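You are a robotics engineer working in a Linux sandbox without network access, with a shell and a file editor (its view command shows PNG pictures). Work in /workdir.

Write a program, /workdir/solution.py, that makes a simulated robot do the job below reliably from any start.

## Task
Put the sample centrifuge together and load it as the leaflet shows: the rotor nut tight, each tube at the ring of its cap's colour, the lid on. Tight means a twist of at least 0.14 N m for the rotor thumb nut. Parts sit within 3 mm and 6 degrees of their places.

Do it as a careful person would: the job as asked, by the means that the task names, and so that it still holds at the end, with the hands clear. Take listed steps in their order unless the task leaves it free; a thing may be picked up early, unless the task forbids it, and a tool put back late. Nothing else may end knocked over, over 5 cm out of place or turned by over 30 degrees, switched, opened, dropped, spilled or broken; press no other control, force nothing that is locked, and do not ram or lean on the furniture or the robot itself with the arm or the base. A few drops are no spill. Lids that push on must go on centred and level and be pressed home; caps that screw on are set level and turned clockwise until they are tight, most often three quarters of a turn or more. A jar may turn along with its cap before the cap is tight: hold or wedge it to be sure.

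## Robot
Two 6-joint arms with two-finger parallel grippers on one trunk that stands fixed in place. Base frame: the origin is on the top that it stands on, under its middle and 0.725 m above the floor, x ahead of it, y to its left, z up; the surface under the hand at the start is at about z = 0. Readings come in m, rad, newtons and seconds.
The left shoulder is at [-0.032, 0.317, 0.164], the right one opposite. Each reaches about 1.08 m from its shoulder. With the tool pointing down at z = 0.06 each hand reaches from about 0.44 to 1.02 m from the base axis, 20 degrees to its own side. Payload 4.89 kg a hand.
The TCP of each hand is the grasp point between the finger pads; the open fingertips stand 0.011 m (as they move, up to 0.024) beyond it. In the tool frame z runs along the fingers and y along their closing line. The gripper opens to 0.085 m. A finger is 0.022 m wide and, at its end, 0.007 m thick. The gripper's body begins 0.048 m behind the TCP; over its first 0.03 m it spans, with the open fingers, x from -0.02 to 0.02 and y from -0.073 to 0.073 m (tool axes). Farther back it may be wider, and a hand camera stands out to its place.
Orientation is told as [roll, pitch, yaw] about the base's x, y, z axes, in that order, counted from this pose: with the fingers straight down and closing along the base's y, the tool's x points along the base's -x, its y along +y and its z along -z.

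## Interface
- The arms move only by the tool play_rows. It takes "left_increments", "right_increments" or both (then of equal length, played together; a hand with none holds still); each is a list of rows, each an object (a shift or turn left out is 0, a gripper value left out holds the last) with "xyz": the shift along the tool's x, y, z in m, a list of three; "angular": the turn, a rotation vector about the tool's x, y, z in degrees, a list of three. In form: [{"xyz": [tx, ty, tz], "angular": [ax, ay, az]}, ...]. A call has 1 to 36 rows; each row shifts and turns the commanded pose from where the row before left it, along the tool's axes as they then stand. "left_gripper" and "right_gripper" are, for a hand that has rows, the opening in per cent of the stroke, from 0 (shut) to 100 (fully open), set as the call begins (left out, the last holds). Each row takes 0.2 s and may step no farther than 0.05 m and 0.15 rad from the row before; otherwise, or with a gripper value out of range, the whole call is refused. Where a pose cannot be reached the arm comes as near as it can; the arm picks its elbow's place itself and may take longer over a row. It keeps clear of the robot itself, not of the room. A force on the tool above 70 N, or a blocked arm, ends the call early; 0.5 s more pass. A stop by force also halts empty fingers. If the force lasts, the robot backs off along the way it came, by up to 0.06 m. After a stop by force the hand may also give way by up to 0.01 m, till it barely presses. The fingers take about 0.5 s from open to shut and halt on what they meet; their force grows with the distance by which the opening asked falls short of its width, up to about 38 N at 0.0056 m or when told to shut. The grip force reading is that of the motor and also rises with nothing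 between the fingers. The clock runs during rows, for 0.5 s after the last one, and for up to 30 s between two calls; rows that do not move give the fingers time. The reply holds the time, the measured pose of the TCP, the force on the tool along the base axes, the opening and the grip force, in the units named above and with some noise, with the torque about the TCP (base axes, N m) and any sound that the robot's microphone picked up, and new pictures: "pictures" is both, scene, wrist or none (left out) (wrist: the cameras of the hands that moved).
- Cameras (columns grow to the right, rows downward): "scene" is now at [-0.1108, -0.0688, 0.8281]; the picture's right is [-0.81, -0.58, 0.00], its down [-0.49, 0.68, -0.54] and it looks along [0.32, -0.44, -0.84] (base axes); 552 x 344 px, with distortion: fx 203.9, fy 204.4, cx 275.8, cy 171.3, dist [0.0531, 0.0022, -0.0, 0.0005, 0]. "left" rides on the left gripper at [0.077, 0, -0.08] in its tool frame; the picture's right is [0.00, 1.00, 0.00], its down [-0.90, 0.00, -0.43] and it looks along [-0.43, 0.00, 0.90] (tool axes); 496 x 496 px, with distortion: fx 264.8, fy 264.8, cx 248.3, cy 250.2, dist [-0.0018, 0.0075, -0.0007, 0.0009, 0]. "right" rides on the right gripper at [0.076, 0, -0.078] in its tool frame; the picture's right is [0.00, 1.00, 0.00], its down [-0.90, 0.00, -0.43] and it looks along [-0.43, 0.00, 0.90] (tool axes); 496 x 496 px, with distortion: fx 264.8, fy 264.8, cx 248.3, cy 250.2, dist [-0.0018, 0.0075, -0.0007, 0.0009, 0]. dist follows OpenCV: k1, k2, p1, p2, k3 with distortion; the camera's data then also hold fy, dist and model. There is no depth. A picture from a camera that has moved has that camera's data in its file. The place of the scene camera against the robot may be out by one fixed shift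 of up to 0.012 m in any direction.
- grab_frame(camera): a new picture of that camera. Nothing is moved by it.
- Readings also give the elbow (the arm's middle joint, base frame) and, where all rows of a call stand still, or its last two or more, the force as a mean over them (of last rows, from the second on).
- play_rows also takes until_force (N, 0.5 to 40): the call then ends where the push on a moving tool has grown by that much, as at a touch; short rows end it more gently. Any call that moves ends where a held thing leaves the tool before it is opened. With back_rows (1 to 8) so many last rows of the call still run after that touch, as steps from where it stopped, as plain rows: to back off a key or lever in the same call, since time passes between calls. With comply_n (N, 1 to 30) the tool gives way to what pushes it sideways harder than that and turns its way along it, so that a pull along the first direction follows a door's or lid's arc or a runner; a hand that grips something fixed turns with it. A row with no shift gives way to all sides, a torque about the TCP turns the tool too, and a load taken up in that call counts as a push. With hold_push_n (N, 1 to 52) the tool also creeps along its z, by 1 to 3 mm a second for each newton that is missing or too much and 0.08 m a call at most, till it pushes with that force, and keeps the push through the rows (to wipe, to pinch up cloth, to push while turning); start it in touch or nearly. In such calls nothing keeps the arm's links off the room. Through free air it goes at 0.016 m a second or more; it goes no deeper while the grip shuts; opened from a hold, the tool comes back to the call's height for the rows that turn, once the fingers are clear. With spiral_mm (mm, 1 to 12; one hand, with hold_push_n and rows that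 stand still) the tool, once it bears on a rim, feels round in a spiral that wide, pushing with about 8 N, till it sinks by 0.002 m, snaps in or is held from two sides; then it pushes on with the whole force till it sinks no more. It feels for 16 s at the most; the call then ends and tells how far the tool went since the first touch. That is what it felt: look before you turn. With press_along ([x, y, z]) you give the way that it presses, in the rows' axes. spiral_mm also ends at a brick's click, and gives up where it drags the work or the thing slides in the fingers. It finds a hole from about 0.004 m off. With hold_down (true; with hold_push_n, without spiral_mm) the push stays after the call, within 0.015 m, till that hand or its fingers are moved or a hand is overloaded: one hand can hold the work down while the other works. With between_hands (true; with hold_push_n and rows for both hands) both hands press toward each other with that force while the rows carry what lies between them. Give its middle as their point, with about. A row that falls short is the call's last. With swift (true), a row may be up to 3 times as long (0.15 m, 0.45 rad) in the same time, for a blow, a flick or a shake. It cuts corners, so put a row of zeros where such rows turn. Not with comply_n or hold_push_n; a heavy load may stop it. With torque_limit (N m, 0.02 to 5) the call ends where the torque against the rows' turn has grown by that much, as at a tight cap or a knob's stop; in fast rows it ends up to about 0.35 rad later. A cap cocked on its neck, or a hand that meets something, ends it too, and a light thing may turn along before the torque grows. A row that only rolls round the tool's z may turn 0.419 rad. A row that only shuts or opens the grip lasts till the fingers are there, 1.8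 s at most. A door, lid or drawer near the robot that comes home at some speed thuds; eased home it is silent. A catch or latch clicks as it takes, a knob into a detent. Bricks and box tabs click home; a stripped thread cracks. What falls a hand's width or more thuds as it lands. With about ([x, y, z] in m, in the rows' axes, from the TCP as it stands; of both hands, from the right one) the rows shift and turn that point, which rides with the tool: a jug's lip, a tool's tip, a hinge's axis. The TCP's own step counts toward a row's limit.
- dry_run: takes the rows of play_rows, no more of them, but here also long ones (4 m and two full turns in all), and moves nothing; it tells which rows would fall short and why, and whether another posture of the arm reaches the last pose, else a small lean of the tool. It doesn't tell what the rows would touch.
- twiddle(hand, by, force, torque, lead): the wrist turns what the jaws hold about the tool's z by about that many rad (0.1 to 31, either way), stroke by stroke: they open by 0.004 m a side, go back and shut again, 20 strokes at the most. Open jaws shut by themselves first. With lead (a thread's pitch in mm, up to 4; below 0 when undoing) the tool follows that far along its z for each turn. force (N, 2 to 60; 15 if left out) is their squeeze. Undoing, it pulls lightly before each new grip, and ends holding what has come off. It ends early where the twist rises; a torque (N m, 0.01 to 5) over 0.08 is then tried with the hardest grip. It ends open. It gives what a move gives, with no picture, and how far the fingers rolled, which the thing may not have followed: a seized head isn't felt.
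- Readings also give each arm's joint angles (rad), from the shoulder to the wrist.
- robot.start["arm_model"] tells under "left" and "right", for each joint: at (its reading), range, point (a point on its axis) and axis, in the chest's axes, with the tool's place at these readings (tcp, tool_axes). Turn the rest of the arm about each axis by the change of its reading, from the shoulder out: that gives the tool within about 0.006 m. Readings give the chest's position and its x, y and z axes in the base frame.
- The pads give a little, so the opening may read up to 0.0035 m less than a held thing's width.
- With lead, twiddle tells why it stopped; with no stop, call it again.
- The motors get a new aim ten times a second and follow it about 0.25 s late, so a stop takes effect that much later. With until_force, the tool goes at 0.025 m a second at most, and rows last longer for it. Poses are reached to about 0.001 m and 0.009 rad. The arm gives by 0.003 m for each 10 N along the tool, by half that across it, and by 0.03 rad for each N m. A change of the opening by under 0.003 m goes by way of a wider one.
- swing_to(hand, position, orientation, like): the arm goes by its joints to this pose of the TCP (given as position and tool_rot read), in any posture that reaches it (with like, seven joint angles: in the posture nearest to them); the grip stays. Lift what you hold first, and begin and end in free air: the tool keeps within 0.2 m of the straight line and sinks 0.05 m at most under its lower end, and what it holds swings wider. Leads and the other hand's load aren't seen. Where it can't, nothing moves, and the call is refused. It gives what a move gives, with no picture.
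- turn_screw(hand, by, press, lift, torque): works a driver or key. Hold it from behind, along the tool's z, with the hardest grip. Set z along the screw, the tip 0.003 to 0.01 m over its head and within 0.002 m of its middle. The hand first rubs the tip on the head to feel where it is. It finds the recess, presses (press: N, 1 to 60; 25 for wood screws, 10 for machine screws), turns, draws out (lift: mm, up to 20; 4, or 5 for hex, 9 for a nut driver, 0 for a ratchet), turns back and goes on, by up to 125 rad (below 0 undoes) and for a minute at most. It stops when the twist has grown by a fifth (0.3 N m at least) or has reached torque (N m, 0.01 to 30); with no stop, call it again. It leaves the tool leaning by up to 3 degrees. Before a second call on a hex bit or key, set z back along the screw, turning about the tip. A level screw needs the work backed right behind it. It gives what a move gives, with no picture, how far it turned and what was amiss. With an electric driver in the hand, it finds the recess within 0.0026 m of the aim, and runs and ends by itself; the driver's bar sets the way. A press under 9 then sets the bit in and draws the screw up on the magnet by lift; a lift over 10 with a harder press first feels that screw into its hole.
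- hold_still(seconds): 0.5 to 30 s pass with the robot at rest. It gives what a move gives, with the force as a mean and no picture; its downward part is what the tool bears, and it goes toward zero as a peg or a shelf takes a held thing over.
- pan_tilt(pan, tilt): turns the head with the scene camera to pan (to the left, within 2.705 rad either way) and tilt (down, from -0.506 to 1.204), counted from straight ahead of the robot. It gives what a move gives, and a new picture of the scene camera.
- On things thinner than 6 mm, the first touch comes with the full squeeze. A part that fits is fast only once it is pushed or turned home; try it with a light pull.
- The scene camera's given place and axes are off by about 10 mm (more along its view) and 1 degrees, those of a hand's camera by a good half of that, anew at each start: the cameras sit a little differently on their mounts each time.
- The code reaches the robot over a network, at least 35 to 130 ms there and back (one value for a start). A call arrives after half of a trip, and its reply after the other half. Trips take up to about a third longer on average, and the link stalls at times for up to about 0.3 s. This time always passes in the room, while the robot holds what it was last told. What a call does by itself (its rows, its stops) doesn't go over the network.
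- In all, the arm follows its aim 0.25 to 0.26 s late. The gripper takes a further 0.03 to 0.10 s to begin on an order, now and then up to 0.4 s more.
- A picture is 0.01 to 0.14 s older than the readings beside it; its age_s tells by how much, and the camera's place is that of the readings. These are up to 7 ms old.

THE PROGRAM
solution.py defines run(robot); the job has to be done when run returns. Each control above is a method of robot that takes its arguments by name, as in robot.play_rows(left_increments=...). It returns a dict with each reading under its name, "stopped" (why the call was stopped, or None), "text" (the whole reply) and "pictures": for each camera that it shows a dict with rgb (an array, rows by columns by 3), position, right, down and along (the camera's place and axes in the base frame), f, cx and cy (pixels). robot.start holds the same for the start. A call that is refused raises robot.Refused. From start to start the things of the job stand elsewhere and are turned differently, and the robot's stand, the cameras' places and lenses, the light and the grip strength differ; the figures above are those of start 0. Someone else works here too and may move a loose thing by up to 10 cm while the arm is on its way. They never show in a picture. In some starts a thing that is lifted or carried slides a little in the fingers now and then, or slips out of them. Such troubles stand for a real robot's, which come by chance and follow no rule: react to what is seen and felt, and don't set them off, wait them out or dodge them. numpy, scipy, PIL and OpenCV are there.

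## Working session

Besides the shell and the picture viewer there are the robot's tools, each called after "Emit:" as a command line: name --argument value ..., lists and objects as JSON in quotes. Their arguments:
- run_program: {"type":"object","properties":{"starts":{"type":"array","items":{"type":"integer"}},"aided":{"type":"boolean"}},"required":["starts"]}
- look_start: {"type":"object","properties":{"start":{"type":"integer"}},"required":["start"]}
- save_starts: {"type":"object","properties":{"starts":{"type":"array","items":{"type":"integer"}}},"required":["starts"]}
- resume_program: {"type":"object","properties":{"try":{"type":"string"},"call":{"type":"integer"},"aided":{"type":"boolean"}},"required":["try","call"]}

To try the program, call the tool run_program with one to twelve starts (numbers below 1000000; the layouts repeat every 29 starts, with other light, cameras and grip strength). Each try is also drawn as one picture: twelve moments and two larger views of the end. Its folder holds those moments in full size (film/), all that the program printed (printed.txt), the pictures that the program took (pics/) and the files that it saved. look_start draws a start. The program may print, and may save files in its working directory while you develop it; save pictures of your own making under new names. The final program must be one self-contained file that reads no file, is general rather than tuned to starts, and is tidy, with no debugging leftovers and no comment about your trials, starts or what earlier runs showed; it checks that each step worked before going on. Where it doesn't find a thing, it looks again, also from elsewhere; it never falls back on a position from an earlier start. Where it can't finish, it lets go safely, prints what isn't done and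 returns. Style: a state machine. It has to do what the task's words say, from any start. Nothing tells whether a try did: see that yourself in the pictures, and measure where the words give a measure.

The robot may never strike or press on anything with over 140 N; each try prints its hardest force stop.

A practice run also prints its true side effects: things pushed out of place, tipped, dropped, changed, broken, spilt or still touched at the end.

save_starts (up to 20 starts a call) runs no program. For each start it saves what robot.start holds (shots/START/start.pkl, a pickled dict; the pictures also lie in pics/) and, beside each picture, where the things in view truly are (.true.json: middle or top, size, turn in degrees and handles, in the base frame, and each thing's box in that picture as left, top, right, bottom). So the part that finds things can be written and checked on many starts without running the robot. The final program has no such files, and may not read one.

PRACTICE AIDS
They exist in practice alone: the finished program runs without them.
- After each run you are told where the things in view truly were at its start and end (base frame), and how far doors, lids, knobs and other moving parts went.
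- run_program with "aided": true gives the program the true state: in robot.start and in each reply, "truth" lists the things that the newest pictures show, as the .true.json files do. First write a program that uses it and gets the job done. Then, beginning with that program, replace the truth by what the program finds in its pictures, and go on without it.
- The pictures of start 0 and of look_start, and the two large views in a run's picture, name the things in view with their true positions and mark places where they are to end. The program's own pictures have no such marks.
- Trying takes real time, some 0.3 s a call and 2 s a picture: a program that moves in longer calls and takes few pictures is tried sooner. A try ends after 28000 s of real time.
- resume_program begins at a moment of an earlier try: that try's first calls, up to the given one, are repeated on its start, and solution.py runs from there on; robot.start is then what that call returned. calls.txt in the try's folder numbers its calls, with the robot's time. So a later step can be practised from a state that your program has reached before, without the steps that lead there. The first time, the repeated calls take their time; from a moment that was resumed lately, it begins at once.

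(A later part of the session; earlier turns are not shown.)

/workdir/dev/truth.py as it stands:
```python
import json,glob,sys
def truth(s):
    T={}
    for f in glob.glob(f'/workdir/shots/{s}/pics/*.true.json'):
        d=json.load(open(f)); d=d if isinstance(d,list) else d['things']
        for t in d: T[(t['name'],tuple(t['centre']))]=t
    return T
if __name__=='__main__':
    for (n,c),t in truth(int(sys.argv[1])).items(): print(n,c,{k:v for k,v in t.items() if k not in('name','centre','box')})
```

View /workdir/m.png

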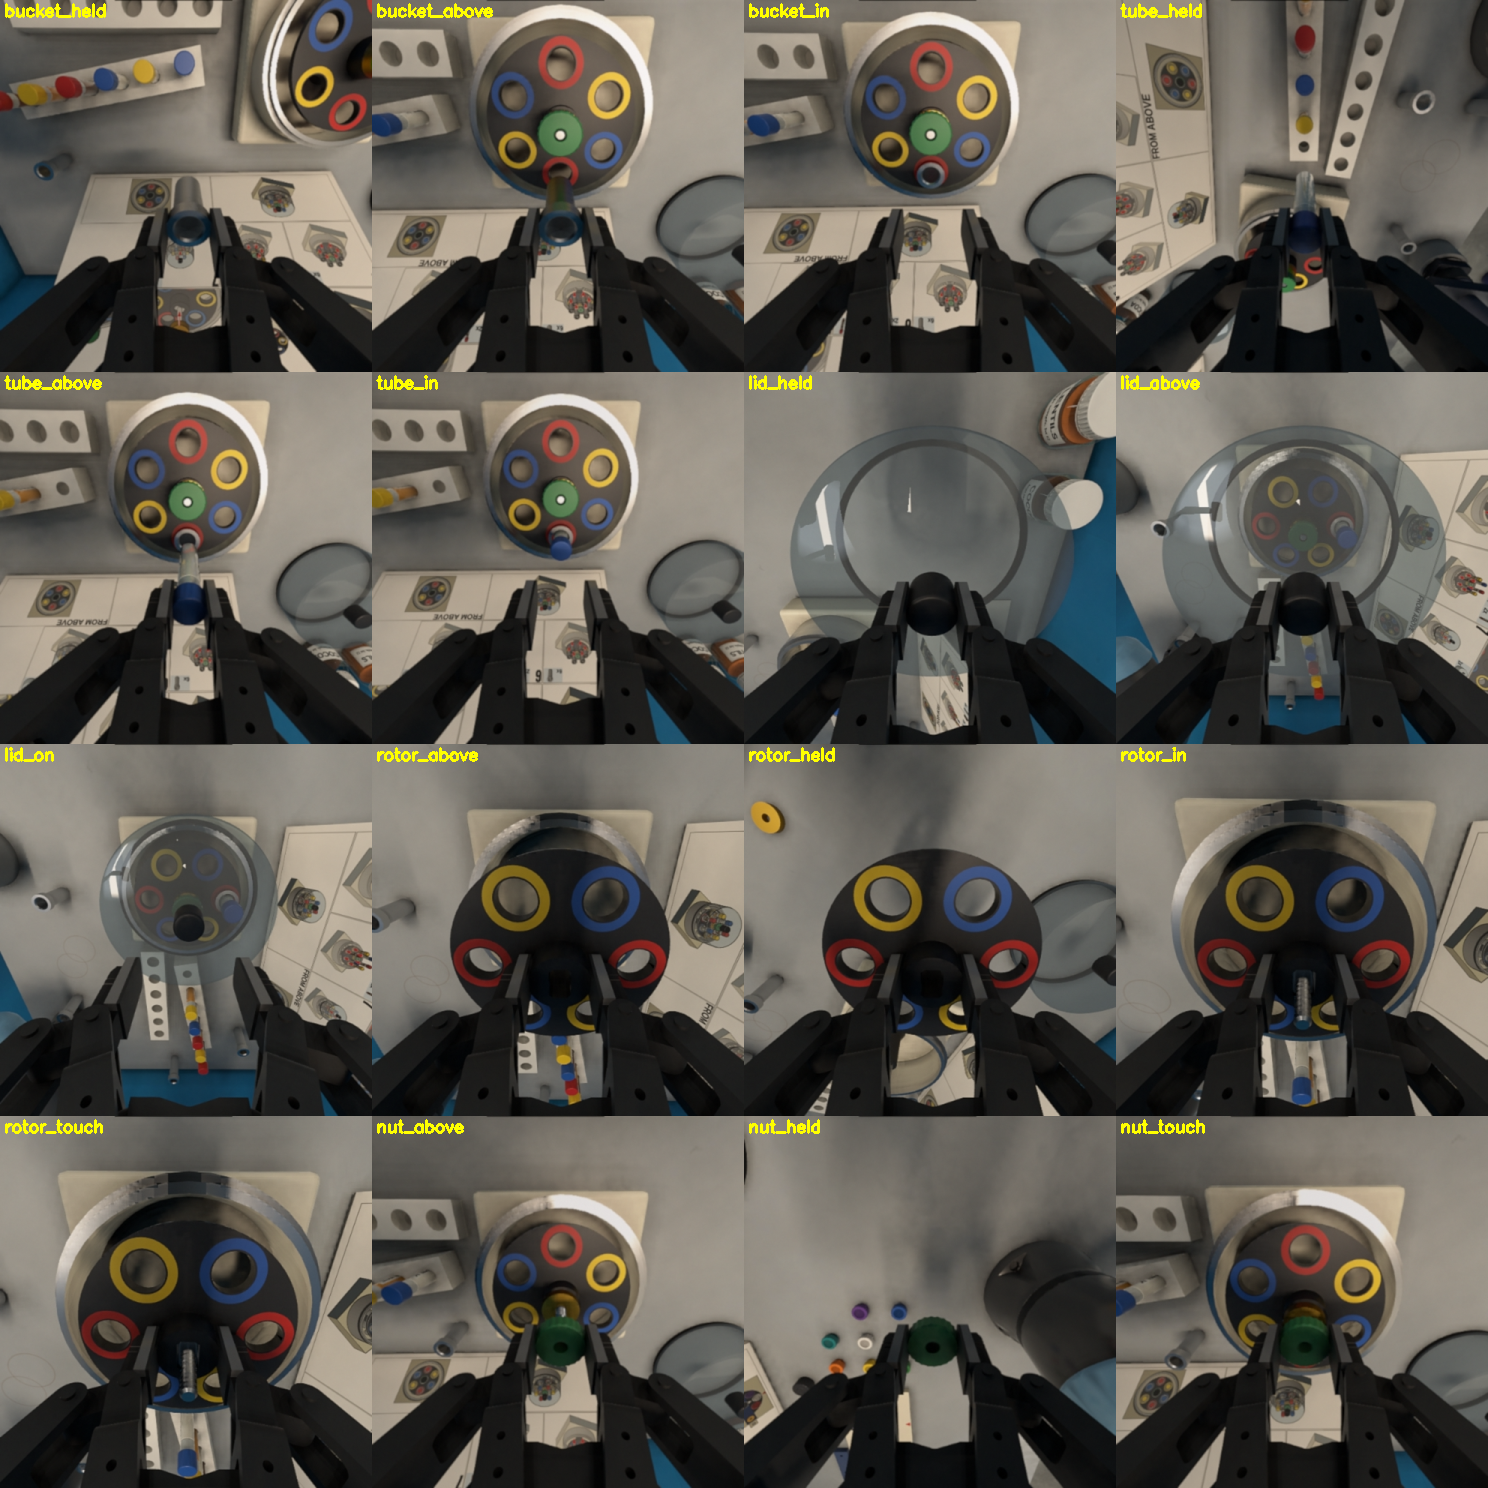

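```bash
cd /workdir; cat runs/009_start9/solution.py | tail -50; python3 - <<'E'
import sys; sys.path.insert(0,'/workdir/dev')
from truth import truth
for s in range(29):
    for (n,c),t in truth(s).items():
        if 'jar' in n or 'holder' in n: print(s,n,c,t['size'],t['yaw'])
E
```

```text
                rim = target + 0.07 * np.array([heading(angle) for angle in range(6)])
                if (rig.gap(hand, pose) > 0.025
                        and not hidden(pose.p + pose.axes @ LENS, rim, self.own_screens(hand, pose)).any()):
                    choices.append((pose, 1 - 1.5 * (distance - 0.2)))
                    break
        chosen = []
        while choices and len(chosen) < count:
            def novelty(choice):
                turns = [math.hypot(wrap(choice[0].yaw - pose.yaw), 2 * (choice[0].pitch - pose.pitch))
                         for pose in chosen]
                return choice[1] * min(turns, default=abs(rig.arms[hand].body(choice[0]).roll))
            best = max(range(len(choices)), key=lambda index: novelty(choices[index]))
            chosen.append(choices.pop(best)[0])
        return sorted(chosen, key=lambda pose: rig.arms[hand].body(pose).roll)

    def own_screens(self, hand, pose):
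        arms = self.rig.arms
        return np.vstack([arms[hand].body(pose).shoulder, *(arm.column for arm in arms.values()), Room.POLE])

import pickle,time
def run(robot):
    room=Room(); rig=Rig(robot,room); st=robot.start
    w=side_wall([rig.view_of('right',st)])
    room.wall=w if w else side_wall([View(st['pictures']['scene'])])+0.03
    T={}; log=[]
    def note(tr):
        for t in tr:
            T[(t['name'],tuple(t['centre']))]=t
    orig=rig.view_of
    def view_of(hand,reply):
        v=orig(hand,reply); tr=reply.get('truth'); note(tr if isinstance(tr,list) else tr['things'])
        log.append((hand,reply['pictures'][hand],v.tool,v.opening,tr)); return v
    rig.view_of=view_of
    t0=time.process_time()
    sc=Scout(rig)
    unseen=(sc.cells[:,1]<room.wall+1.15).astype(np.float32)
    for k in range(8):
        t0=time.process_time()
        h,v=sc.next_view(unseen)
    dims={'rotor':(.066,.026),'dome lid':(.089,.1),'centrifuge base':(.12,.155),'steel bucket':(.014,.063)}
    for (n,c),t in T.items():
        if n in dims or 'capped' in n: room.things.append(Thing(n,np.array(c[:2]),*dims.get(n,(.01,.106))))
    ro=[t for t in room.things if t.kind=='rotor'][0]
    if not any(t.kind=='centrifuge base' for t in room.things):
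        room.things.append(Thing('b',np.array([.33,room.wall+.55]),.17,.155)); print('no base')
    for h in HANDS:
        for pose in sc.views_round(h,point(ro.xy,0.008),5):
            try: rig.look_from(h,pose)
            except Trouble as e: print('TROUBLE',e)
    pickle.dump((log,T,room.wall),open('log.pkl','wb'))
4 rice jar (0.68, 0.04, 0.048) [0.066, 0.066, 0.095] -104.0
10 tube holder (0.348, -0.338, 0.021) [0.25, 0.044, 0.042] -80.0
11 cocoa jar (0.68, -0.05, 0.048) [0.066, 0.066, 0.095] -76.0
21 tube holder (0.365, -0.39, 0.021) [0.25, 0.044, 0.042] -90.0
22 lentils jar (0.688, -0.055, 0.048) [0.066, 0.066, 0.095] -90.0
22 rice jar (0.68, 0.04, 0.048) [0.066, 0.066, 0.095] -104.0
23 bucket holder (0.265, -0.79, 0.016) [0.25, 0.044, 0.032] -90.0
23 tube holder (0.341, -0.783, 0.021) [0.25, 0.044, 0.042] -86.0
27 rice jar (0.68, -0.06, 0.048) [0.066, 0.066, 0.095] -104.0
```

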